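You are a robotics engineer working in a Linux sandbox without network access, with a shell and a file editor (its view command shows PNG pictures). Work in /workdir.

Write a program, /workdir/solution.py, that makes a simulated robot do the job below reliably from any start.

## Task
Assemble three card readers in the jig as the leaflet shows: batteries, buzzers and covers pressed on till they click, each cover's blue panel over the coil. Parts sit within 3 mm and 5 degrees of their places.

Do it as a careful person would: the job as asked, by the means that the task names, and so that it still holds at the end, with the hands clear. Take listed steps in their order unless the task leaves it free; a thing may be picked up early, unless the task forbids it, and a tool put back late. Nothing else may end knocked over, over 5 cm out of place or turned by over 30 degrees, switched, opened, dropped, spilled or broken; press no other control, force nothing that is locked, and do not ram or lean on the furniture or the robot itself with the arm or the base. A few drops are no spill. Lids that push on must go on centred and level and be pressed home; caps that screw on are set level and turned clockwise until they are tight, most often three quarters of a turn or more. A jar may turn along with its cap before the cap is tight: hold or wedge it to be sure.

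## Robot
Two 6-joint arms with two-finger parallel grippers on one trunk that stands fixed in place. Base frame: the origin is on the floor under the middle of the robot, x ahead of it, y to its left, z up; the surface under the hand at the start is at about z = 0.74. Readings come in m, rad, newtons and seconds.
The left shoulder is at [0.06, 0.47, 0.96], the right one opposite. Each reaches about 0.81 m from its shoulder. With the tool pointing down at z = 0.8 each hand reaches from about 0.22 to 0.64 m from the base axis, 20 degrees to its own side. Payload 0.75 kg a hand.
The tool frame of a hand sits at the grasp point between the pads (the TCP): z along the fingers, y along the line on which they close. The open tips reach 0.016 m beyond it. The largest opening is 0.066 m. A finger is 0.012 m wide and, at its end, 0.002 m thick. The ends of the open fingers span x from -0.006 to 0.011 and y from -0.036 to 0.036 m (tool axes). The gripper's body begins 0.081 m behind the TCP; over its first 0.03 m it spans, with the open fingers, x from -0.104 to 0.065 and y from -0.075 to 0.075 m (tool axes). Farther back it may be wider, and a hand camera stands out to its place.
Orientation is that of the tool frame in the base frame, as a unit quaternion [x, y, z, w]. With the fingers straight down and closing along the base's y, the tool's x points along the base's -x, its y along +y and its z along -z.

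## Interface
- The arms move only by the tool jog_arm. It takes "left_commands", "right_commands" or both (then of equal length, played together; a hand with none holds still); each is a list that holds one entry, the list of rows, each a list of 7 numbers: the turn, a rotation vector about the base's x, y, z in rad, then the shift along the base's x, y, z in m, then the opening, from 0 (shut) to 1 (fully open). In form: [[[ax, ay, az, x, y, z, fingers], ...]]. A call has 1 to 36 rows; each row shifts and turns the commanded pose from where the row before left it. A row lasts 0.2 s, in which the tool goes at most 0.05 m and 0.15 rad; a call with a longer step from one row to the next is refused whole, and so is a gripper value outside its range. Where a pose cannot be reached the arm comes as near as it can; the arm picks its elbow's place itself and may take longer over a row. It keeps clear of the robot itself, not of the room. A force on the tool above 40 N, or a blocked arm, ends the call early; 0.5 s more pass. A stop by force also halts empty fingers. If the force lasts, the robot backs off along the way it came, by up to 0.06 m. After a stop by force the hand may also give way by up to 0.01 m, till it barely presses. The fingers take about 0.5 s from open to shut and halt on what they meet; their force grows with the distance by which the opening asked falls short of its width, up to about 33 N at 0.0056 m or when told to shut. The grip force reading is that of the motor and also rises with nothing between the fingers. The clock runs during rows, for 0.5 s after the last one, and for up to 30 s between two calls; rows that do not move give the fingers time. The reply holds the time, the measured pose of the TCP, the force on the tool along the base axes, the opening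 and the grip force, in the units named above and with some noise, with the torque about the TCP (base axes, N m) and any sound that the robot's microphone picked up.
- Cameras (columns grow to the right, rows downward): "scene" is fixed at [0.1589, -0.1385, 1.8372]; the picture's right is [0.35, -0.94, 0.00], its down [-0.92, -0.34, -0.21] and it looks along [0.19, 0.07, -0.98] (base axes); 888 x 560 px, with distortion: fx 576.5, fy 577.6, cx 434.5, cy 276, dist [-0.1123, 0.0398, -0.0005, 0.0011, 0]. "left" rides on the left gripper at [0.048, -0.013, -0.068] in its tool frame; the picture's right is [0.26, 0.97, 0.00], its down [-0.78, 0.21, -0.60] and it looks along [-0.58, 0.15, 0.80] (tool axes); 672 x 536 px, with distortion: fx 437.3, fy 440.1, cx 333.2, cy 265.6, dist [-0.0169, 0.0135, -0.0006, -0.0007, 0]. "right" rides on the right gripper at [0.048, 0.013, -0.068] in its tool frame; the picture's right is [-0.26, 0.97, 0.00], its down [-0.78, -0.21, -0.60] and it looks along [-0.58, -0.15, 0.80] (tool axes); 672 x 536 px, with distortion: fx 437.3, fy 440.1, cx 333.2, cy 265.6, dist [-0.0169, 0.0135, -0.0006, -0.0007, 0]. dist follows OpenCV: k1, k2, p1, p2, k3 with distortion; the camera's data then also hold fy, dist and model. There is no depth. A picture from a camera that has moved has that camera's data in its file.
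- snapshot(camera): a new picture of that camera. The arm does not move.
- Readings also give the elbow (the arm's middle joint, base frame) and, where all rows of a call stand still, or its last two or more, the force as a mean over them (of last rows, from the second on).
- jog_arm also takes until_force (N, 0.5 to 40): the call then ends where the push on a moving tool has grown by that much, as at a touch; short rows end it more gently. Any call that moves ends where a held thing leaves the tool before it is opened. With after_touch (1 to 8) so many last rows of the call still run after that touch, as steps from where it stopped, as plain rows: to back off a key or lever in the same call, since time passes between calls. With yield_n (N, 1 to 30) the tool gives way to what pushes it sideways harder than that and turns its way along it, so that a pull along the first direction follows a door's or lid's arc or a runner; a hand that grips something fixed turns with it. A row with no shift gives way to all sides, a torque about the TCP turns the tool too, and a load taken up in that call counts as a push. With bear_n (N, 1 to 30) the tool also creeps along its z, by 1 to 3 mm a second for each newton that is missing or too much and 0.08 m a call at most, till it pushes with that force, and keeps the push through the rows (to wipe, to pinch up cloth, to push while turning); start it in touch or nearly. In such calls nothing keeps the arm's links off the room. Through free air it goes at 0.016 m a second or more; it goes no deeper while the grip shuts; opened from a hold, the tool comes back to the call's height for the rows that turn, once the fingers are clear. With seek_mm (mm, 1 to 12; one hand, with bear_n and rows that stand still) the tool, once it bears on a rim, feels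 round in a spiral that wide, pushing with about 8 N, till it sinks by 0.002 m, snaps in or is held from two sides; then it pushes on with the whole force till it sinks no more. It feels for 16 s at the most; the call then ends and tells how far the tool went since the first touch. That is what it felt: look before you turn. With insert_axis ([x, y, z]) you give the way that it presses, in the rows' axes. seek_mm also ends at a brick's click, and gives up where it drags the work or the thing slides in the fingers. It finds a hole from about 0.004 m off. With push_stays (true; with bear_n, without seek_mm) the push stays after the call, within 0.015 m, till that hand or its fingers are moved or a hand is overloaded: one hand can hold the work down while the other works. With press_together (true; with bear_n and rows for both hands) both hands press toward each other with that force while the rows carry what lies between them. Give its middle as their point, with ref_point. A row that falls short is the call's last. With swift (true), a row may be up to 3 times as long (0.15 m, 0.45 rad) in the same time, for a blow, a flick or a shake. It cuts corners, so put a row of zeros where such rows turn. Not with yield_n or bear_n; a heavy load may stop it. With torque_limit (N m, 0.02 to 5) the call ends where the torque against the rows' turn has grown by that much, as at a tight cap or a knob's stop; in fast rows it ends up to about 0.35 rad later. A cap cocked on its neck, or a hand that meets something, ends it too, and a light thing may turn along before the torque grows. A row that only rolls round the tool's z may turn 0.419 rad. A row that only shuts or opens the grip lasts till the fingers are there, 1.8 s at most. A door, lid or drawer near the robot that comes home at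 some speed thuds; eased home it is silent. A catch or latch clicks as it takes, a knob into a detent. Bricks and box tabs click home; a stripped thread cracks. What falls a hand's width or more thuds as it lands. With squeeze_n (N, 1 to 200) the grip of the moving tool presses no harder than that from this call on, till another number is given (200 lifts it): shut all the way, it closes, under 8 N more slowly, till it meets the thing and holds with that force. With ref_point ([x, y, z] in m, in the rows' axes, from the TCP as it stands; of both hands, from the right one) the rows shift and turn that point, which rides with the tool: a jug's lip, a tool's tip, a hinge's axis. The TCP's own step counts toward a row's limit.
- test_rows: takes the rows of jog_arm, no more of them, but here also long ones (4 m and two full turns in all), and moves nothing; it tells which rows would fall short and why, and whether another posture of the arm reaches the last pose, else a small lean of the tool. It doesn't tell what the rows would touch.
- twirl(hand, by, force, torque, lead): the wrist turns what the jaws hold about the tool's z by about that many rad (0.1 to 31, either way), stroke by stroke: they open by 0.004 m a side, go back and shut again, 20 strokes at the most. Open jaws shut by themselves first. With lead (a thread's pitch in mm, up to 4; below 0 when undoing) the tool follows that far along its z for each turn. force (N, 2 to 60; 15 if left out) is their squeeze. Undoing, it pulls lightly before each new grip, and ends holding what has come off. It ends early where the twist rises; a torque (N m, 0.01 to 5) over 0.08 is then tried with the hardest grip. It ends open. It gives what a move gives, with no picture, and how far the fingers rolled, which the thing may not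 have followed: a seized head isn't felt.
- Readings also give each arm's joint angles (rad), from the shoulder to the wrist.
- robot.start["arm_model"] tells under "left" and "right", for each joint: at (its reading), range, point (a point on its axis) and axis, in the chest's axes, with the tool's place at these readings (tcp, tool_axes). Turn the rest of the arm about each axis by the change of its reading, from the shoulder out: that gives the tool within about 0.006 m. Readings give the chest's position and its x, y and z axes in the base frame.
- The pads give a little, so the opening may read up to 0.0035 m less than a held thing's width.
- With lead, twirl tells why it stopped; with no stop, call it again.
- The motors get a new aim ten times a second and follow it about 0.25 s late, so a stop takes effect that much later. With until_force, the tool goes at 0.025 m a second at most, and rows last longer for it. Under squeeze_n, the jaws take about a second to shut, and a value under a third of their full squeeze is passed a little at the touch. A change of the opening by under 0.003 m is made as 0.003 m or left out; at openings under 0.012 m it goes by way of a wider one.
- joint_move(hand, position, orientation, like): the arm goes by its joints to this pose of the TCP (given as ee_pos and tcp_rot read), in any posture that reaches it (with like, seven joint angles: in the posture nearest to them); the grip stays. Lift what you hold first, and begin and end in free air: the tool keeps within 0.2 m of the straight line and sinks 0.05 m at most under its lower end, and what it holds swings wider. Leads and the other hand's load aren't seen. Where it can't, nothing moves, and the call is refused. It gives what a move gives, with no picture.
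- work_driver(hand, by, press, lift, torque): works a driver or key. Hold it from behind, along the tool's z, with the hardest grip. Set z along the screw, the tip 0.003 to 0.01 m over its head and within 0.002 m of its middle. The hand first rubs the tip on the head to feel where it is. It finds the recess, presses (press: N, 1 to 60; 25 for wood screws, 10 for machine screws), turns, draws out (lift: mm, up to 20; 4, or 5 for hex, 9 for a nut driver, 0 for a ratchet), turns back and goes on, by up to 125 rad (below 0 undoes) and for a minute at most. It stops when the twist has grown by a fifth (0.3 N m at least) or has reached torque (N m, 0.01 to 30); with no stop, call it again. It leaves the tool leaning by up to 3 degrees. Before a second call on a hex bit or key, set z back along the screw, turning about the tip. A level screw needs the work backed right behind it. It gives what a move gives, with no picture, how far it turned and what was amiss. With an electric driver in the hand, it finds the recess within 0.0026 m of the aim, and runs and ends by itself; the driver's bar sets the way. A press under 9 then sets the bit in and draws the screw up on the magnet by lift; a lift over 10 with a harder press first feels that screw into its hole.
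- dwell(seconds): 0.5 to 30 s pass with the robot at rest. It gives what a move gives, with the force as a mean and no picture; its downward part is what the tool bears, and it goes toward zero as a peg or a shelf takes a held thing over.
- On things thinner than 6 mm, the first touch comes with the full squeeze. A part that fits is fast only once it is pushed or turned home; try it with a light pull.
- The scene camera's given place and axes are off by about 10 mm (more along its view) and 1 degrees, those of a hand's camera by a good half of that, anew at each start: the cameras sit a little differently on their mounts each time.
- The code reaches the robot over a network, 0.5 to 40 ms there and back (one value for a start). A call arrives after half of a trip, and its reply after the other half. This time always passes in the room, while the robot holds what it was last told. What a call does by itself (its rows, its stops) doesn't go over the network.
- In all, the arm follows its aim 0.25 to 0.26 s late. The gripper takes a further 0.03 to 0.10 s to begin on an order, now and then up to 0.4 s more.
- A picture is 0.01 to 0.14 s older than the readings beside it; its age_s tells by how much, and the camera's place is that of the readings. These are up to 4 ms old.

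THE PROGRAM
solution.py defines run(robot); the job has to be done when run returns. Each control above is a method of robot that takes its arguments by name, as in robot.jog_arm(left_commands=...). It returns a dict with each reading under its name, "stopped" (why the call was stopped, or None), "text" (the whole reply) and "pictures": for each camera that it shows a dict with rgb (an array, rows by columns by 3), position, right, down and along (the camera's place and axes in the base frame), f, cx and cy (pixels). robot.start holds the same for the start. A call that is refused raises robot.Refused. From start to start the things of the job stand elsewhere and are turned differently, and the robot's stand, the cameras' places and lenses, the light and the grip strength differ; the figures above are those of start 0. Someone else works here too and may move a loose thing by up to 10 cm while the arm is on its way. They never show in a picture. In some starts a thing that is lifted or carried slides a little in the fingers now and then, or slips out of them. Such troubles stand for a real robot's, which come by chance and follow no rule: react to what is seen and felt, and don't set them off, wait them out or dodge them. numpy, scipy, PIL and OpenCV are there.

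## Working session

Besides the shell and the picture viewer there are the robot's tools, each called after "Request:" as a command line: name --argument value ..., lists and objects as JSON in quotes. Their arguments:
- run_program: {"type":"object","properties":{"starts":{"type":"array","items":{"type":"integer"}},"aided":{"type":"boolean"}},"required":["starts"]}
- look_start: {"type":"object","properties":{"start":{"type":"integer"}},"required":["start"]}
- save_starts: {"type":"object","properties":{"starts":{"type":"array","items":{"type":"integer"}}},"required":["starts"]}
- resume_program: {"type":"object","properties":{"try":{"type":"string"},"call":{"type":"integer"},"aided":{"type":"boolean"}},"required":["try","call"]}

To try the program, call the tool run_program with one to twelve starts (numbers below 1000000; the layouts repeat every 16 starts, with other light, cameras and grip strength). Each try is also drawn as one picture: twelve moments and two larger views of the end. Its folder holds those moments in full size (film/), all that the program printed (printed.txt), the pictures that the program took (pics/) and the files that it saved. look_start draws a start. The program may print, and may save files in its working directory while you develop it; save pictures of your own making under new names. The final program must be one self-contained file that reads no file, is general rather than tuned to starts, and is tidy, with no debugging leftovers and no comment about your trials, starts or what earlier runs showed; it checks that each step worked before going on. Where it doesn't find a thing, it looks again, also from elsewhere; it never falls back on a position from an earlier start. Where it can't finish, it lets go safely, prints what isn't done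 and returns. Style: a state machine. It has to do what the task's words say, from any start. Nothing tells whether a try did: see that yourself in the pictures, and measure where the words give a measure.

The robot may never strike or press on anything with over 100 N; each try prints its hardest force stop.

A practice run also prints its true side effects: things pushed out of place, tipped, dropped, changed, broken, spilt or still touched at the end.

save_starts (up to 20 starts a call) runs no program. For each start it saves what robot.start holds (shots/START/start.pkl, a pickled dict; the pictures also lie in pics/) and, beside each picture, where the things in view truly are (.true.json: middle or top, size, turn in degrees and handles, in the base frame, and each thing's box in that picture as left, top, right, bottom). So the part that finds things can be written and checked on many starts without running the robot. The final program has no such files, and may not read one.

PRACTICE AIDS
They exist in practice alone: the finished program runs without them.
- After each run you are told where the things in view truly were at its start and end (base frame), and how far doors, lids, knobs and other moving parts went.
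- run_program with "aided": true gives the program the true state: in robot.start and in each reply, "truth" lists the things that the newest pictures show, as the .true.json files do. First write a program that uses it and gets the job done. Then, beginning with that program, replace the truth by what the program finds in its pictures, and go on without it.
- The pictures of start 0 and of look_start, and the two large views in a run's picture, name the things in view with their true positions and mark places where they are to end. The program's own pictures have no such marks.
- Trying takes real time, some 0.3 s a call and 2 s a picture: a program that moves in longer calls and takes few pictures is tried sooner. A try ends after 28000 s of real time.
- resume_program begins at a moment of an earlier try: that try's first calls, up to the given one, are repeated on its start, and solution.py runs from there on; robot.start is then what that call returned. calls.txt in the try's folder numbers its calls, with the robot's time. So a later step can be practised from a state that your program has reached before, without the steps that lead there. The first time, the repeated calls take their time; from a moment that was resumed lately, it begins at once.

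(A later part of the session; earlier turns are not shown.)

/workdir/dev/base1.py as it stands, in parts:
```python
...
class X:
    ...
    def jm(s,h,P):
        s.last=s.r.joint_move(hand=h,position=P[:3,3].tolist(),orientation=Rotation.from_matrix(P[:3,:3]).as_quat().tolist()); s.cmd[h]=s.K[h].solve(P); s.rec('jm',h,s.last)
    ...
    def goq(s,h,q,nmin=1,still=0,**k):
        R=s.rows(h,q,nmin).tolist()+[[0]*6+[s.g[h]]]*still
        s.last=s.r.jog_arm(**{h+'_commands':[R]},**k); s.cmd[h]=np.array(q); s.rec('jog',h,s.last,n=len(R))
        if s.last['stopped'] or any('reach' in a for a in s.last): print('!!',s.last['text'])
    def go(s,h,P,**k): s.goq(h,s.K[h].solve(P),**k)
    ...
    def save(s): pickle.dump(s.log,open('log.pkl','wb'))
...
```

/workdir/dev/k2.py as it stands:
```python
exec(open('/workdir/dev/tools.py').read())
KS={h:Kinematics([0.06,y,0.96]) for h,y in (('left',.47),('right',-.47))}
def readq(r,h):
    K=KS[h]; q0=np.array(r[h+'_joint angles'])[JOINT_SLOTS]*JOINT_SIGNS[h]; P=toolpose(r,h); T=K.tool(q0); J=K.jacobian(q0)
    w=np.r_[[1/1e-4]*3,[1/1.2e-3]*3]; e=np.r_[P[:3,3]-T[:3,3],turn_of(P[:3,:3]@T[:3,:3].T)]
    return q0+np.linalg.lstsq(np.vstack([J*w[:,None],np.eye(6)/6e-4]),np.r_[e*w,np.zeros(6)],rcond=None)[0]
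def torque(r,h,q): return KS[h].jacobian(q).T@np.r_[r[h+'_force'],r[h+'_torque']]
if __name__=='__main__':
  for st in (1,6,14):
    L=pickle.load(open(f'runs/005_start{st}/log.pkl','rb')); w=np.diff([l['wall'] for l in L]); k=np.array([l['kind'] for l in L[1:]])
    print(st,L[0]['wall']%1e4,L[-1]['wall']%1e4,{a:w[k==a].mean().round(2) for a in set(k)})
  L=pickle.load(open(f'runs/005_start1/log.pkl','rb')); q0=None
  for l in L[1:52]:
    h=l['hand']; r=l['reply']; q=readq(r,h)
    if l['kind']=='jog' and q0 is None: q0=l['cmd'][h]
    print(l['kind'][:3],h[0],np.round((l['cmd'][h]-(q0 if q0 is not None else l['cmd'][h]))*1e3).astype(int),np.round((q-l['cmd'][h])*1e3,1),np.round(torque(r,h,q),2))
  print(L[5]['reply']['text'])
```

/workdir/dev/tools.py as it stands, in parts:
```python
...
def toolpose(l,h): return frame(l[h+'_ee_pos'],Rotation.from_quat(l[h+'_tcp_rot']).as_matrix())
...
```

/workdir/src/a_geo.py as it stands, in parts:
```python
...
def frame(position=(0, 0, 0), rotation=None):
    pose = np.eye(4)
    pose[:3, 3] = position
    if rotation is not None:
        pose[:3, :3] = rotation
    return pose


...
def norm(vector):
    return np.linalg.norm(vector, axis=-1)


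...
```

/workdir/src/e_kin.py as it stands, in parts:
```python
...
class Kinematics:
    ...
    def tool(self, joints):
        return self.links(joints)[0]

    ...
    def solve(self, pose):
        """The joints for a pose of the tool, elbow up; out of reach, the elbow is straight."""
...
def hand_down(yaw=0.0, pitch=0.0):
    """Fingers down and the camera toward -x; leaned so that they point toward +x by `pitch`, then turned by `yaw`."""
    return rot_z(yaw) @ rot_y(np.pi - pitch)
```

View /workdir/v/a.png

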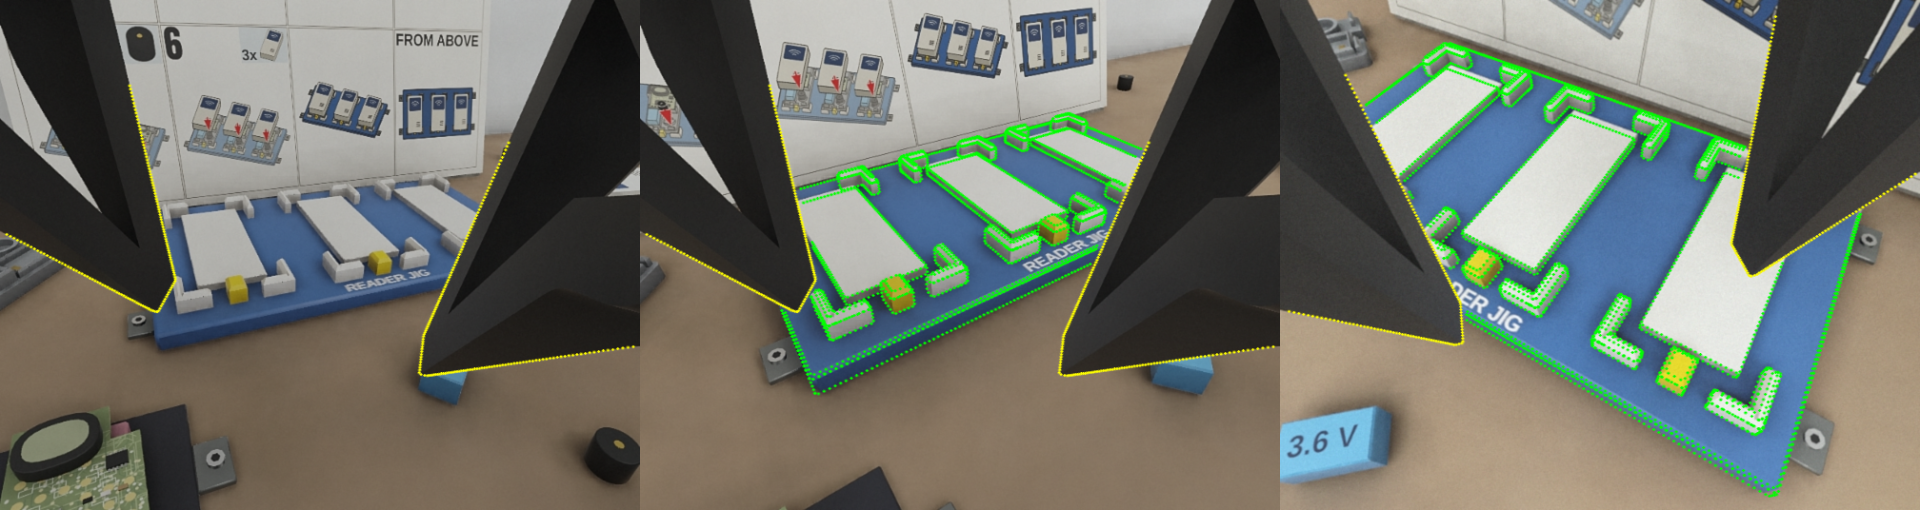

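```bash
cd /workdir; cat > dev/e5.py <<'E'
def run(robot):
    x=X(robot); rng=np.random.default_rng(5); T=robot.start['truth']
    sg={'left':1,'right':-1}; park={h:frame([0.3,0.40*sg[h],1.0],hand_down()) for h in sg}
    for h in sg: x.jm(h,park[h])
    h='right'; K=x.K[h]
    for P in (frame([0.42,-0.3,0.82],hand_down(0,0.2)),K.tool([0.8,1.15,0.5,-0.3,1.1,0.9])):
        P[2,3]=0.82; P[0,3]=min(P[0,3],0.48); q0=K.solve(P); q0[2]=max(q0[2],0.5); x.goq(h,q0,still=3); x.log[-1]['tag']='A'
        for i in range(22):
            x.goq(h,q0+rng.normal(size=6)*np.array([.006,.015,.015,.015,.015,.015]),still=3); x.log[-1]['tag']='A'
            if i%4==0:
                x.goq(h,x.cmd[h],still=2); x.log[-1]['tag']='S'
    pts=np.array([t['centre'][:2] for t in T]); G=np.array([[a,b] for a in np.arange(.40,.52,.01) for b in np.arange(-.5,-.2,.01)])
    spot=G[norm(G[:,None]-pts).min(1).argmax()]; print(spot,norm(spot-pts).min()); az=np.arctan2(spot[1]+.47,spot[0]-.06)
    x.g[h]=0
    for R in (hand_down(az,0),hand_down(az,0.5),hand_down(az-0.7,0.6)):
        tip=lambda z:frame(np.r_[spot,z]-0.016*R[:,2],R)
        x.go(h,tip(0.82)); x.go(h,tip(0.77),still=1)
        for z in np.arange(0.76,0.69,-0.004):
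            x.go(h,tip(z),still=2); x.log[-1]['tag']='P'
            if norm(np.array(x.last[h+'_force']))>24 or x.last['stopped']: break
        q0=x.cmd[h].copy()
        for j in range(6):
            for s in (1,-1):
                q=q0.copy(); q[j]+=s*[.02,.012,.015,.05,.03,.05][j]; x.goq(h,q,still=2); x.log[-1]['tag']='J'
        x.go(h,tip(0.82))
    x.go(h,park[h]); x.save()
E
cat src/a_geo.py src/e_kin.py dev/base1.py dev/e5.py > solution.py
```

```text
(no output)
```

Request:
run_program --starts '[3,7]' --aided true

```text
start 3: the program ran to its end; ended at 155 s after 126 calls; force stops 0; side effects: none; picture: runs/006_start3/film.png
truly, at the start (base frame, m): reader chassis middle [0.478, 0.229, 0.749], turned -115.0 degrees; reader board middle [0.363, 0.328, 0.756], turned -93.0 degrees; reader chassis middle [0.656, 0.354, 0.749], turned 111.0 degrees; reader board middle [0.361, 0.253, 0.756], turned -91.0 degrees; reader chassis middle [0.489, 0.448, 0.749], turned 119.0 degrees; reader board middle [0.36, 0.166, 0.756], turned -89.0 degrees; battery pack middle [0.292, -0.146, 0.747], turned 101.0 degrees; buzzer middle [0.351, 0.036, 0.747], turned -84.0 degrees; reader cover middle [0.399, -0.167, 0.75], turned 76.0 degrees; battery pack middle [0.39, -0.029, 0.747], turned -112.0 degrees; buzzer middle [0.376, 0.082, 0.747], turned -61.0 degrees; reader cover middle [0.639, -0.299, 0.75], turned 2.0 degrees; battery pack middle [0.372, -0.25, 0.747], turned -86.0 degrees; buzzer middle [0.417, -0.349, 0.747], turned -63.0 degrees; reader cover middle [0.478, -0.454, 0.75], turned 109.0 degrees; leaflet middle [0.666, 0.025, 0.887], turned -89.0 degrees
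truly, at the end (base frame, m): reader chassis middle [0.478, 0.229, 0.749], turned -115.0 degrees; reader board middle [0.363, 0.328, 0.756], turned -93.0 degrees; reader chassis middle [0.656, 0.354, 0.749], turned 111.0 degrees; reader board middle [0.361, 0.253, 0.756], turned -91.0 degrees; reader chassis middle [0.489, 0.448, 0.749], turned 119.0 degrees; reader board middle [0.36, 0.166, 0.756], turned -89.0 degrees; battery pack middle [0.292, -0.146, 0.747], turned 101.0 degrees; buzzer middle [0.351, 0.036, 0.747], turned -84.0 degrees; reader cover middle [0.399, -0.167, 0.75], turned 76.0 degrees; battery pack middle [0.39, -0.029, 0.747], turned -112.0 degrees; buzzer middle [0.376, 0.082, 0.747], turned -61.0 degrees; reader cover middle [0.639, -0.299, 0.75], turned 2.0 degrees; battery pack middle [0.372, -0.25, 0.747], turned -86.0 degrees; buzzer middle [0.347, -0.287, 0.747], turned -63.0 degrees; reader cover middle [0.478, -0.454, 0.75], turned 109.0 degrees
[ 0.51 -0.25] 0.13583077707206148

start 7: the program ran to its end; ended at 157 s after 125 calls; force stops 1, the hardest at 40 N; side effects: none; picture: runs/006_start7/film.png
truly, at the start (base frame, m): reader chassis middle [0.512, 0.063, 0.749], turned 76.0 degrees; reader board middle [0.36, 0.18, 0.756], turned -90.0 degrees; reader chassis middle [0.493, 0.196, 0.749], turned -167.0 degrees; reader board middle [0.363, 0.1, 0.756], turned -88.0 degrees; reader chassis middle [0.612, 0.252, 0.749], turned 39.0 degrees; reader board middle [0.363, 0.022, 0.756], turned -86.0 degrees; battery pack middle [0.337, -0.133, 0.747], turned 150.0 degrees; buzzer middle [0.385, -0.131, 0.747], turned 159.0 degrees; reader cover middle [0.433, -0.347, 0.75], turned -121.0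 degrees; battery pack middle [0.329, -0.065, 0.747], turned -107.0 degrees; buzzer middle [0.489, -0.446, 0.747], turned -66.0 degrees; reader cover middle [0.374, -0.564, 0.75], turned -89.0 degrees; battery pack middle [0.636, -0.398, 0.747], turned 71.0 degrees; buzzer middle [0.325, -0.288, 0.747], turned -74.0 degrees; reader cover middle [0.499, -0.561, 0.75], turned 180.0 degrees; leaflet middle [0.672, -0.104, 0.887], turned -87.0 degrees
truly, at the end (base frame, m): reader chassis middle [0.512, 0.063, 0.749], turned 76.0 degrees; reader board middle [0.36, 0.18, 0.756], turned -90.0 degrees; reader chassis middle [0.493, 0.196, 0.749], turned -167.0 degrees; reader board middle [0.363, 0.1, 0.756], turned -88.0 degrees; reader chassis middle [0.612, 0.252, 0.749], turned 39.0 degrees; reader board middle [0.363, 0.022, 0.756], turned -86.0 degrees; battery pack middle [0.337, -0.133, 0.747], turned 150.0 degrees; buzzer middle [0.385, -0.131, 0.747], turned 159.0 degrees; reader cover middle [0.433, -0.347, 0.75], turned -121.0 degrees; battery pack middle [0.329, -0.065, 0.747], turned -107.0 degrees; buzzer middle [0.489, -0.446, 0.747], turned -66.0 degrees; reader cover middle [0.374, -0.564, 0.75], turned -89.0 degrees; battery pack middle [0.636, -0.398, 0.747], turned 71.0 degrees; buzzer middle [0.325, -0.288, 0.747], turned -74.0 degrees; reader cover middle [0.499, -0.561, 0.75], turned 180.0 degrees
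[ 0.51 -0.22] 0.14851935900750474
!! t: 99.4
left_ee_pos: [0.2983, 0.4007, 0.9957]
left_tcp_rot: [-0.003, 1.0, 0.002, -0.006]
left_force: [-0.2, 0.4, -0.4]
left_mean force: [0.33, 0.02, 0.0]
left_torque: [0.01, 0.03, 0.04]
left_gripper_width: 0.0661
left_grip_force: 0.0
left_joint angles: [0.283, -0.332, 0.0, 2.129, 0.0, 1.358, 0.286]
left_elbow: [0.0199, 0.4819, 1.2628]
right_ee_pos: [0.5129, -0.2224, 0.7737]
right_tcp_rot: [-0.254, 0.967, 0.0, 0.002]
right_force: [0.5, -0.9, 1.4]
right_mean force: [-11.03, -7.18, 28.55]
right_torque: [-0.09, -0.01, 0.03]
right_gripper_width: 0.0
right_grip_force: 0.1
right_joint angles: [0.501, 0.803, 0.0, 1.3, -0.003, 1.037, -0.012]
right_elbow: [0.2849, -0.346, 1.126]
right joints allow a turn about the tool's z of: [2.967, -2.967]
chest position: [-0.0001, 0.0002, 0.9599]
chest axes: [[1.0, 0.0001, 0.0], [-0.0001, 1.0, 0.0], [0.0, 0.0, 1.0]]
stops so far: 1, the hardest at 40 N
stopped in row 3 (right hand): the force on the tool passed its limit at 40 N (the readings are from after the stop); the commanded pose is now the measured one
```

```bash
cd /workdir; cat > dev/k7.py <<'E'
exec(open('/workdir/dev/k2.py').read().split("if __name__")[0])
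f=lambda a,n=6,p=1:''.join('%*.*f'%(n,p,x) for x in a)
h='right'; L=[l for l in pickle.load(open(f'runs/006_start{sys.argv[1]}/log.pkl','rb')) if l['hand']==h]; prev=None; pq=None
for l in L:
    r=l['reply']; q=readq(r,h); C=KS[h].tool(l['cmd'][h]); P=toolpose(r,h); d=l['cmd'][h]-(prev if prev is not None else l['cmd'][h]); prev=l['cmd'][h]; dq=q-(pq if pq is not None else q); pq=q
    if l.get('tag','-') in sys.argv[2]: print(l.get('tag'),f(dq*1e3,4,0),'|',f((q-l['cmd'][h])*1e3,5,0),'|',f((P[:3,3]-C[:3,3])*1e3,6),'|',f(r[h+'_force'],4,0),f(r[h+'_torque'],6,2),r['stopped'] or '')
E
python dev/k7.py 3 AS; cat runs/006_start3/printed.txt | head
```

```text
A  202 642 -79-160-734 326 |     0    3    7    4    8   -4 |   -4.3  -2.0  -3.2 |   -3  -2   3  -0.07  0.20 -0.09 
A   -0  -0  -5   0  15   6 |     5   23    5   -2    5    0 |   -6.0  -1.5 -10.3 |    2   1  -3  -0.07  0.16 -0.07 
S    0  -1   0   0  -1  -0 |     5   22    5   -2    4    0 |   -5.9  -1.4 -10.1 |    1   1  -3  -0.07  0.15 -0.08 
A   -1   0   7  17  -9 -16 |     2   14   -3   -3    8    4 |   -2.2  -0.8  -5.1 |    4   2   0  -0.05  0.12 -0.08 
A   -4  25   1 -40  -6  -9 |     1    3    6    7    7   -6 |   -4.4  -1.4  -3.0 |   -4  -2   3  -0.01  0.08 -0.04 
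A    0 -10  -7  26  -4   7 |    -1   25   13   -1    3   -7 |   -8.0  -4.8 -13.3 |    1   0  -5  -0.10  0.05  0.07 
A    5  -0 -16  -7 -17  12 |    -2    5   11    4   -0   -2 |   -4.3  -2.8  -4.8 |   -2  -1   3  -0.08  0.20 -0.10 
S   -0   0  -0  -0  -0  -0 |    -2    5   11    4   -1   -2 |   -4.2  -2.8  -4.8 |   -2  -1   1  -0.08  0.16 -0.06 
A   -6  -0  16  -0  -2  -7 |     2   17    3    4   -1   -5 |   -3.5  -0.4  -7.4 |    5   3  -2   0.03  0.06 -0.01 
A    0 -10   2 -13  32  21 |     1   28    1    3   -3   -1 |   -3.5  -1.0 -11.0 |    6   2  -5   0.19 -0.16 -0.05 
A   -4  -1  -7  16 -11 -40 |     2    3   13    2    3   -0 |   -6.0  -2.0  -4.4 |   -6  -2   3  -0.16  0.13  0.01 
A    7   0  18 -16   7   5 |    -1   11   -0    4   -0   -9 |   -1.3  -0.7  -4.2 |    2   1  -0   0.16 -0.16 -0.01 
S   -0   0   0   0   0  -0 |    -1   11    0    4   -0   -9 |   -1.4  -0.8  -4.3 |    1   0   0   0.16 -0.16 -0.02 
A    0  -0   7  25  23  25 |    -1   19   -1    2   -3  -10 |   -1.8  -0.8  -7.2 |    4   2  -3   0.03 -0.17  0.03 
A    3  10 -17  -2 -14 -14 |    -5    4   13   10   -1   -8 |   -4.9  -3.3  -4.6 |   -4  -2   3  -0.06  0.15 -0.06 
A   -0  -1   8  -7 -21   5 |    -1   16    2    7    1  -13 |   -3.3  -1.2  -6.9 |    4   3  -0  -0.07  0.21 -0.05 
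A    0  -0   4 -16 -16 -10 |    -0   28    2    5    0   -0 |   -4.7  -1.9 -11.7 |    7   3  -5  -0.07  0.21 -0.08 
S    0  -0   1   0  -1   0 |    -0   28    3    5   -1   -0 |   -4.8  -1.9 -11.6 |    7   4  -4  -0.06  0.20 -0.10 
A    1  -0 -19   1  21  -1 |    -4   20   12    4   -4   -5 |   -5.6  -4.1 -10.9 |   -2  -2  -3   0.09 -0.21  0.04 
A   -7  -0  -2   3  -3  13 |     2    5   13   -5   -1   -1 |   -5.0  -2.3  -5.1 |   -4  -2   3  -0.13  0.16  0.03 
A    3  11   0  -6 -25   0 |    -2    5    3    2    1   -4 |   -1.5  -1.6  -2.9 |   -2  -1   2   0.03 -0.08  0.05 
A   -0  -0   1  12  13  -4 |    -0   21    2    3   -3   -3 |   -3.3  -1.5  -9.1 |    4   2  -3   0.15 -0.14  0.03 
S    0  -0   0  -0   0  -0 |    -0   21    2    3   -2   -3 |   -3.3  -1.5  -9.0 |    3   2  -3   0.13 -0.16 -0.04 
A    2  -1   3  32  24 -12 |    -2   30   -3   -1    4    0 |   -2.9  -2.7 -11.0 |    6   3  -6   0.01 -0.05  0.04 
A    7  -0  -1  -5  -9   4 |    -4   18   12    8    2  -10 |   -6.7  -4.6 -10.4 |   -2  -2  -1  -0.04  0.17 -0.07 
A  -12 -10   0   1  -3  12 |    -2   28   -3    7    4  -14 |   -3.3  -1.9 -10.8 |    6   4  -4  -0.14  0.09  0.01 
A   16  -4   6 -25 -13 -11 |    -2   28    1    2    2   -3 |   -3.6  -2.5 -11.3 |    5   3  -5   0.07 -0.15  0.02 
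S    0  -0   0  -0   0  -0 |    -2   27    1    2    2   -3 |   -3.6  -2.5 -11.2 |    4   2  -5   0.08 -0.10 -0.02 
A   -6   1  -3  -2  28  23 |     4    4    9   -5    4    1 |   -4.7  -1.6  -3.7 |   -5  -2   1   0.07 -0.12  0.07 
A  426 532-910-243 211 536 |     1   11    0   17    9  -15 |   -4.3  -1.2  -8.3 |   -8  -9   1   0.22  0.00  0.04 
A    5   7   1  12   9  14 |     1   11   -6    2    8   -3 |   -1.2  -0.9  -5.1 |   -2  -2   3   0.15 -0.10  0.10 
S   -0   0   0   0   0  -0 |     1   11   -6    2    8   -3 |   -1.3  -1.0  -5.3 |   -2  -3   2   0.09 -0.09  0.07 
A   -0  -0  -9  -8   3  17 |     2   32   -2   10   12   -8 |   -5.2  -3.7 -19.8 |   -2  -3  -3   0.18 -0.03  0.05 
A   -1  -1  34  -5 -30   4 |     5   39   -3    1    7   -1 |   -5.9  -3.3 -23.1 |    8  11  -4  -0.13  0.16 -0.14 
A   -4  -4 -22 -16  32 -32 |     1   40   11    9   -0   -1 |   -7.0  -5.7 -28.6 |    2   2  -5   0.23 -0.03  0.06 
A   -2   0  -4  -5 -13  21 |     1   17    6   10    7   -8 |   -5.0  -3.4 -13.5 |   -5  -6   0   0.05  0.04  0.00 
S   -0  -0  -0  -0  -0  -0 |     1   17    6   10    7   -8 |   -4.9  -3.3 -13.3 |   -4  -6   2   0.02  0.06 -0.02 
A    3  -0 -15   8 -15 -22 |    -1   26    3    3    6   -4 |   -2.9  -4.9 -17.8 |    4   4  -1  -0.16  0.10 -0.06 
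A  -13  27  24 -14  21  29 |    -1   10   -4    5    2   -5 |   -0.7  -0.5  -4.9 |    2   1   3   0.10 -0.05  0.06 
A   -2  -6  -5  21 -11 -22 |     2   42   10    2    7   -3 |   -7.2  -7.7 -29.3 |    2   4  -5  -0.23  0.04 -0.01 
A    9   2  31 -17 -17  45 |    -3    8    3    2    2   -2 |   -0.4  -3.5  -6.2 |   -1  -2   2  -0.03  0.04 -0.03 
S    0   0   0  -0   0  -0 |    -3    8    3    2    2   -2 |   -0.5  -3.5  -6.4 |   -2  -2   3  -0.02  0.06 -0.01 
A   -3  -4 -25  17  28 -37 |    -1   41   10    3    1   -4 |   -5.9  -7.7 -28.5 |    6   9  -6  -0.14  0.16 -0.10 
A   -0  -0  -0  21 -14 -22 |    -2   25    6    3    3   -1 |   -3.5  -5.5 -17.4 |    2   4  -1  -0.21  0.05 -0.05 
A    0   2 -13 -60  -4  19 |    -0   12    6    3    7   -2 |   -2.8  -4.0  -9.9 |   -4  -6   2  -0.02  0.09 -0.03 
A   15  -3   7  44  -1  -4 |     1   46   -5    4    7   -3 |   -4.3  -4.9 -26.5 |    9  12  -4  -0.06 -0.04  0.04 
S    0  -1   1  -0  -0   0 |     1   45   -5    3    7   -3 |   -4.4  -4.9 -26.3 |    8  11  -5  -0.06 -0.06  0.05 
A   -0   4  15  -7  14   0 |    -3    8    7    3   -7   -3 |   -0.9  -2.8  -7.3 |    1   2   3   0.09  0.05 -0.01 
A  -11  -1 -17   0  35  -5 |    -3   46    3   10    4   -8 |   -5.1  -7.3 -29.3 |    4   6  -5   0.06 -0.01  0.02 
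A   11  -1  -0  14 -78   7 |    -0   13    6    5   -0   -5 |   -2.8  -2.7 -10.0 |   -2  -3   2   0.08 -0.12  0.04 
A   -3 -26 -13  -5  30 -14 |    -0   42    8    1    1   -1 |   -4.7  -6.2 -28.8 |    6   8  -4  -0.12  0.15 -0.07 
S   -0  -1   0   0  -0   0 |    -0   41    8    2    0   -1 |   -4.6  -6.1 -28.4 |    6   8  -3  -0.10  0.15 -0.08 
A   -5  -0  15  -6   2   4 |     2   13   -5    5    2   -4 |   -1.8   0.3  -6.6 |    2   3   2   0.13  0.03 -0.02 
A   -0  24   2   2   2  -9 |    -0    9    2    4    2   -3 |   -1.8  -1.9  -6.5 |   -4  -4   2   0.25 -0.02  0.02 
A   -4  -0   1 -17 -22  14 |    -0   19    7   10    2  -10 |   -4.3  -3.8 -14.4 |   -1  -1   0  -0.12  0.14 -0.10 
A    0  -0  -4  15  26  12 |    -3   33    9    7   -1  -11 |   -4.5  -6.6 -23.9 |   -0  -2  -3   0.12 -0.13  0.09 
S    0   0  -1   0   1  -0 |    -2   34    8    7   -0  -11 |   -4.4  -6.4 -23.5 |    0  -2  -4   0.17 -0.14  0.09 
A    8   1   5  -8  -0   0 |    -2    9   -4    9    5   -4 |   -0.4  -1.4  -4.9 |    2   0   2  -0.02  0.09 -0.11 
[ 0.51 -0.25] 0.13583077707206148
```

```bash
cd /workdir; python dev/k7.py 3 PJ; python dev/k7.py 7 PJ | sed -n '18,36p'
```

```text
P    0  22   2   0 -19   0 |     1    6    5   -2    5   -2 |   -3.5  -1.5  -4.3 |   -3  -1   3  -0.11  0.14  0.01 
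P    0   8   0   0  -9   0 |     1    6    4   -2    4   -2 |   -3.4  -1.4  -4.2 |   -3  -2   3  -0.15  0.15  0.01 
P   -0   7   0  -0  -7  -0 |     1    6    4   -2    6   -2 |   -3.4  -1.6  -4.0 |   -2  -1   3  -0.16  0.16  0.05 
P    0   6   1   0 -11   0 |     1    4    4   -2    2   -2 |   -2.6  -0.9  -3.2 |    0   0   3  -0.10  0.17  0.04 
P   -0   9   0  -0  -8  -0 |     1    5    5   -2    2   -2 |   -3.0  -1.3  -3.9 |   -1   0   5  -0.10  0.20  0.03 
P   -0   0  -0  -0  -0   0 |     1   -2    5   -2   10   -2 |   -2.9  -1.3  -0.0 |   -3  -2  11  -0.16  0.26  0.04 
P   -0   0   0  -0  -1  -0 |     1  -10    5   -2   17   -2 |   -2.8  -1.3   3.9 |   -9  -4  17  -0.20  0.33  0.00 
P   -0   0  -0  -0  -0  -0 |     1  -18    5   -2   24   -2 |   -2.7  -1.3   7.8 |  -13  -7  24  -0.22  0.38  0.03 
J    1   0  -0  -3   0   2 |   -18  -18    5   -5   24    0 |    1.8 -10.3   7.8 |  -16 -10  25  -0.06  0.20 -0.03 
J   -3   1  -1   9   1  -5 |    19  -18    4    3   26   -5 |   -6.8   7.7   7.8 |  -18  -7  25  -0.01  0.21  0.05 
J   -0  -0   1  -0  -1  -0 |    -1  -30    5    3   24   -5 |   -0.2  -0.3  13.8 |  -13  -6  31  -0.27  0.56  0.00 
J    0   0  -1  -0   2   0 |    -1   -6    4    3   26   -5 |   -4.9  -2.4   1.9 |  -11  -5  19  -0.19  0.45 -0.01 
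J   -0  -5   9   0 -13  -0 |    -1  -22   -2    3   13   -5 |    2.5   1.0  11.5 |   -4  -2  26  -0.24  0.54 -0.01 
J    0   7 -14  -0  18   0 |    -1  -15   14    3   31   -5 |   -7.5  -3.7   4.1 |  -22 -11  24  -0.04  0.16 -0.01 
J  -14  -2   3  37  -4  -4 |   -15  -18    2  -10   27   -9 |    1.5  -9.1   8.1 |  -17 -11  25  -0.22  0.09  0.17 
J   29  -0   2 -80  -3   9 |    14  -18    5   10   24   -0 |   -6.4   6.6   7.6 |   -9  -1  26  -0.13  0.55 -0.09 
J  -13   1  -4  37   5  -9 |     1  -17    1   -3   -0   -9 |    3.0   1.7   8.2 |   -8  -3  18  -0.07 -0.05  0.13 
J    0  -3   7  -0 -12   2 |     2  -20    8   -3   47   -7 |   -7.7  -3.4   7.8 |  -18 -10  32  -0.30  0.71 -0.01 
J   -0  -0  -0  -2   2  47 |     1  -20    8   -5   19  -10 |   -2.2  -1.2   8.1 |  -15  -8  25  -0.08  0.22  0.11 
J    2  -0   0   0  -2 -84 |     3  -20    8   -5   18    6 |   -2.4  -0.4   8.1 |  -14  -7  24  -0.26  0.39 -0.03 
P   -0  25   1   2 -27  -2 |     1    7   -2    7   10  -12 |   -2.2  -0.5  -3.8 |   -0  -1   3  -0.02  0.10 -0.07 
P   -0   9  -0   2  -8  -2 |     0    6   -2    9   12  -14 |   -2.4  -0.7  -3.6 |   -0  -1   4  -0.04  0.23 -0.03 
P   -0   9   1   0 -11  -2 |     0    5   -0    9   11  -16 |   -2.6  -0.8  -3.4 |   -0   0   4  -0.05  0.18 -0.04 
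P    0  11  -0  -7  -7  11 |     1    6    0    2   13   -5 |   -3.5  -1.3  -4.3 |   -2   0   3  -0.11  0.16 -0.01 
P   -0   2  -0   1  -7  -2 |     0   -3    1    3   16   -7 |   -2.7  -1.0  -0.6 |   -7  -4  12  -0.15  0.29 -0.02 
P    0   2  -0   2  -5  -2 |     1  -12    2    5   20   -9 |   -2.1  -0.5   3.2 |  -12  -6  20  -0.17  0.43 -0.09 
J    1   1   1 -14  -5  11 |   -19  -11    3   -9   15    2 |    2.7  -9.1   3.2 |  -10  -8  20  -0.19  0.39 -0.04 
J    0   1  -0 -21  -5  33 |    22  -10    3  -30   10   35 |   -5.2   8.5   3.1 |  -14  -4  17  -0.04  0.15  0.03 
J   -1  -0   1   4  -3  -5 |     1  -22    4  -26    8   30 |    1.4   0.6   8.9 |  -11  -7  27  -0.15  0.44 -0.07 
J    0  -0  -0  -4   2   3 |     2    2    4  -30   10   33 |   -3.1  -1.6  -2.9 |   -9  -5  12   0.06 -0.08  0.06 
J   -1  -0   5   4 -10  -3 |     1  -11   -7  -26   -1   30 |    4.7   2.0   7.1 |   -5  -2  17   0.08 -0.04 -0.04 
J   -0   5 -13  28  10 -37 |     1   -6   10    2   10   -7 |   -4.2  -1.6  -0.8 |  -16  -8  19  -0.10  0.16  0.06 
J   -2   0   2  19  -6  30 |    -1   -6   -3  -29    4   23 |    2.3  -0.3   3.2 |   -4  -4  16  -0.13  0.33 -0.01 
J    5  -0  -0 -70   0 -25 |     4   -6   -3    1    4   -2 |    1.0   2.6   3.3 |   -7  -2  12   0.05 -0.17  0.01 
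J   -3  -0  -5  42  11   6 |     1   -6   -8   -6  -15    4 |    6.4   3.5   6.4 |    2   2   8   0.09 -0.28  0.08 
J    0   2   9  -9 -34   9 |     2   -3    1  -16   10   12 |   -1.7  -0.3   0.4 |   -5  -3  13  -0.11  0.36 -0.02 
J   -2   0  -6  21  14  32 |    -0   -3   -4    5   -6   -6 |    3.2   1.6   3.5 |    1   1   6   0.08 -0.31  0.06 
J    3   0  -2 -28   5 -70 |     3   -3   -6  -23   -1   24 |    2.7   2.4   3.5 |   -1  -0   7   0.14 -0.24 -0.04 
P    0  25  -0 -35 -13  41 |    -2    4    7   11    4   -9 |   -3.3  -4.0  -4.5 |   -4  -2   3  -0.15  0.06 -0.20 
P    0  10  -0 -12  -4  13 |    -2    4    8   12    5  -12 |   -3.7  -4.3  -4.5 |   -3  -2   3  -0.14  0.01 -0.18 
P   -0  10  -1 -16  -5  16 |    -2    4    8   10    4  -11 |   -3.6  -4.3  -4.3 |   -4  -2   4  -0.15  0.03 -0.21 
P    1   9  -0 -12  -2  18 |    -1    3    9   11    6   -9 |   -4.1  -4.5  -4.1 |   -4  -4   5  -0.12  0.08 -0.15 
P    2   3  -1 -16   0  14 |     0   -5   10    9   11  -11 |   -3.3  -3.8  -0.4 |  -10  -6  15   0.01  0.17 -0.02 
P    1   2  -0 -15  -0  13 |     1  -13   11    7   14  -14 |   -2.4  -3.4   3.6 |  -14  -8  21   0.02  0.27 -0.01 
J    3   2  -1 -11   4   9 |   -16  -12   11   -3   18   -5 |    2.4 -11.9   3.7 |  -12 -10  22   0.09  0.18  0.09 
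J   -2  -0  -2  11  -4 -14 |    21  -12    9    7   14  -18 |   -6.3   5.9   3.6 |  -16  -5  21  -0.23  0.19  0.00 
J    1   0   0  -3   2   4 |     2  -24    9    4   16  -14 |    0.2  -1.7   9.4 |  -18  -9  28   0.02  0.18  0.13 
J   -0   1  -1  -3  -2   5 |     2    1    8    2   15  -10 |   -3.3  -4.2  -2.2 |  -10  -5  14  -0.26  0.13 -0.05 
J   -0  -1   3 -12  -3  11 |     2  -11   -4  -10   12    1 |    3.6   1.0   7.4 |   -4  -1  19  -0.18  0.14 -0.18 
J   -2   5 -12  17  -3 -16 |    -1   -7   14    7    9  -14 |   -3.8  -4.5  -0.4 |  -13  -7  16  -0.17  0.15 -0.16 
J   -5  -2  -3  30  -5   7 |    -5   -9   -5  -13    4   -7 |    5.2  -0.9   6.1 |    1  -1  12  -0.29 -0.09 -0.01 
J    8   4   7 -77   3   2 |     3   -4    3   10    7   -6 |   -1.7  -0.2   1.1 |   -8  -4  13   0.18  0.16  0.03 
J    3   0  -4  26  16  14 |     6   -4   -2  -13   -7    8 |    1.1   5.0   2.7 |    1   1   7   0.15 -0.07  0.13 
J  -12  -5   2  28 -26 -31 |    -6   -9    0   14   27  -23 |    1.5  -6.8   4.3 |  -10  -5  20  -0.29  0.16 -0.10 
J    3   1   1 -15   7  70 |    -2   -8    1   -1    4   -4 |    1.5  -1.2   3.6 |   -5  -4  12   0.13  0.05  0.07 
J    1   0  -1  -2   0 -93 |    -1   -7    0   -3    4    4 |    1.6  -0.4   3.7 |   -4  -3  13   0.05 -0.01 -0.02 
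P    0  12   0  -3  -9   3 |    -4  -39  -12   -3   73   -7 |    0.0  -2.4  16.3 |    1  -0   3  -0.11  0.21 -0.03 
P    0   9   3   0 -14  -2 |    -4  -39   -8   -3   68   -9 |   -0.2  -2.3  15.9 |    2   0   4  -0.10  0.25 -0.04 
P   -0   8   1   1  -9  -0 |    -4  -41   -6   -2   69   -9 |   -0.6  -2.7  16.3 |    1   0   3  -0.09  0.23  0.01 
P    0   5   0  -3  -8   4 |    -4  -46   -5   -5   70   -5 |   -0.4  -2.6  18.2 |   -4  -3  10  -0.16  0.38 -0.05 
P   -0   2   0  -2  -7   2 |    -4  -55   -3   -7   73   -3 |    0.4  -2.4  21.7 |   -4  -3  13  -0.19  0.38 -0.09 
P   -0   1   1  -0  -8  -0 |    -4  -64   -1   -7   74   -3 |    0.9  -2.2  25.5 |  -10  -7  22  -0.19  0.51 -0.01 
J    2  -0   0 -14  -0  15 |   -23  -64   -0  -21   74   12 |    5.8 -10.9  25.5 |  -10  -9  23  -0.26  0.50 -0.05 
J   -0   0  -0  -5  -0   7 |    17  -63   -1  -26   74   19 |   -3.7   6.6  25.4 |  -14  -5  22  -0.24  0.47  0.05 
J   -1   1   1  14  -6 -16 |    -4  -75   -0  -12   68    3 |    3.7  -0.6  31.3 |  -14  -9  29  -0.33  0.54  0.06 
J    0  -1   1   3  -4  -1 |    -4  -51    1   -9   64    2 |   -0.4  -2.7  19.6 |   -6  -3  13  -0.21  0.32  0.07 
J   -1   0   2   2  -6  -2 |    -4  -63  -12   -7   58    0 |    7.7   1.6  29.9 |   -3  -1  19  -0.20  0.32  0.02 
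J    0   2  -6   2   7  -3 |    -4  -61   11   -5   65   -3 |   -2.6  -3.9  21.6 |  -15  -8  21  -0.26  0.40  0.04 
J   -2   0   0  17  -2  20 |    -6  -61   -4  -38   63   17 |    3.9  -2.4  25.8 |   -5  -2  18  -0.25  0.36  0.08 
J    5  -0   1 -47  -3 -36 |    -1  -61   -2   15   60  -19 |    2.2   1.0  25.8 |   -6  -2  16  -0.08  0.27 -0.07 
J   -3  -0  -3  25   8  21 |    -3  -61   -5  -10   38    2 |    7.5   1.8  28.9 |   -0   1  11   0.13 -0.32  0.04 
J    1   3   6 -23 -31  24 |    -2  -58    1  -33   66   26 |    0.6  -2.2  22.7 |   -5  -2  15  -0.18  0.38 -0.01 
J   -3   0  -1  28   3  21 |    -5  -58   -0   -5   40   -3 |    5.4  -0.2  25.8 |   -1  -0  10   0.19 -0.24 -0.05 
J    1   0  -3   5   6-103 |    -3  -58   -3    0   46   -6 |    5.0   0.7  25.8 |   -2  -1  10   0.13 -0.31  0.05 
P    0  20   3 -30 -14  36 |    -4  -38   -6   72   33  -86 |    0.7  -2.0  16.5 |    1   2   4  -0.15  0.07 -0.20 
```

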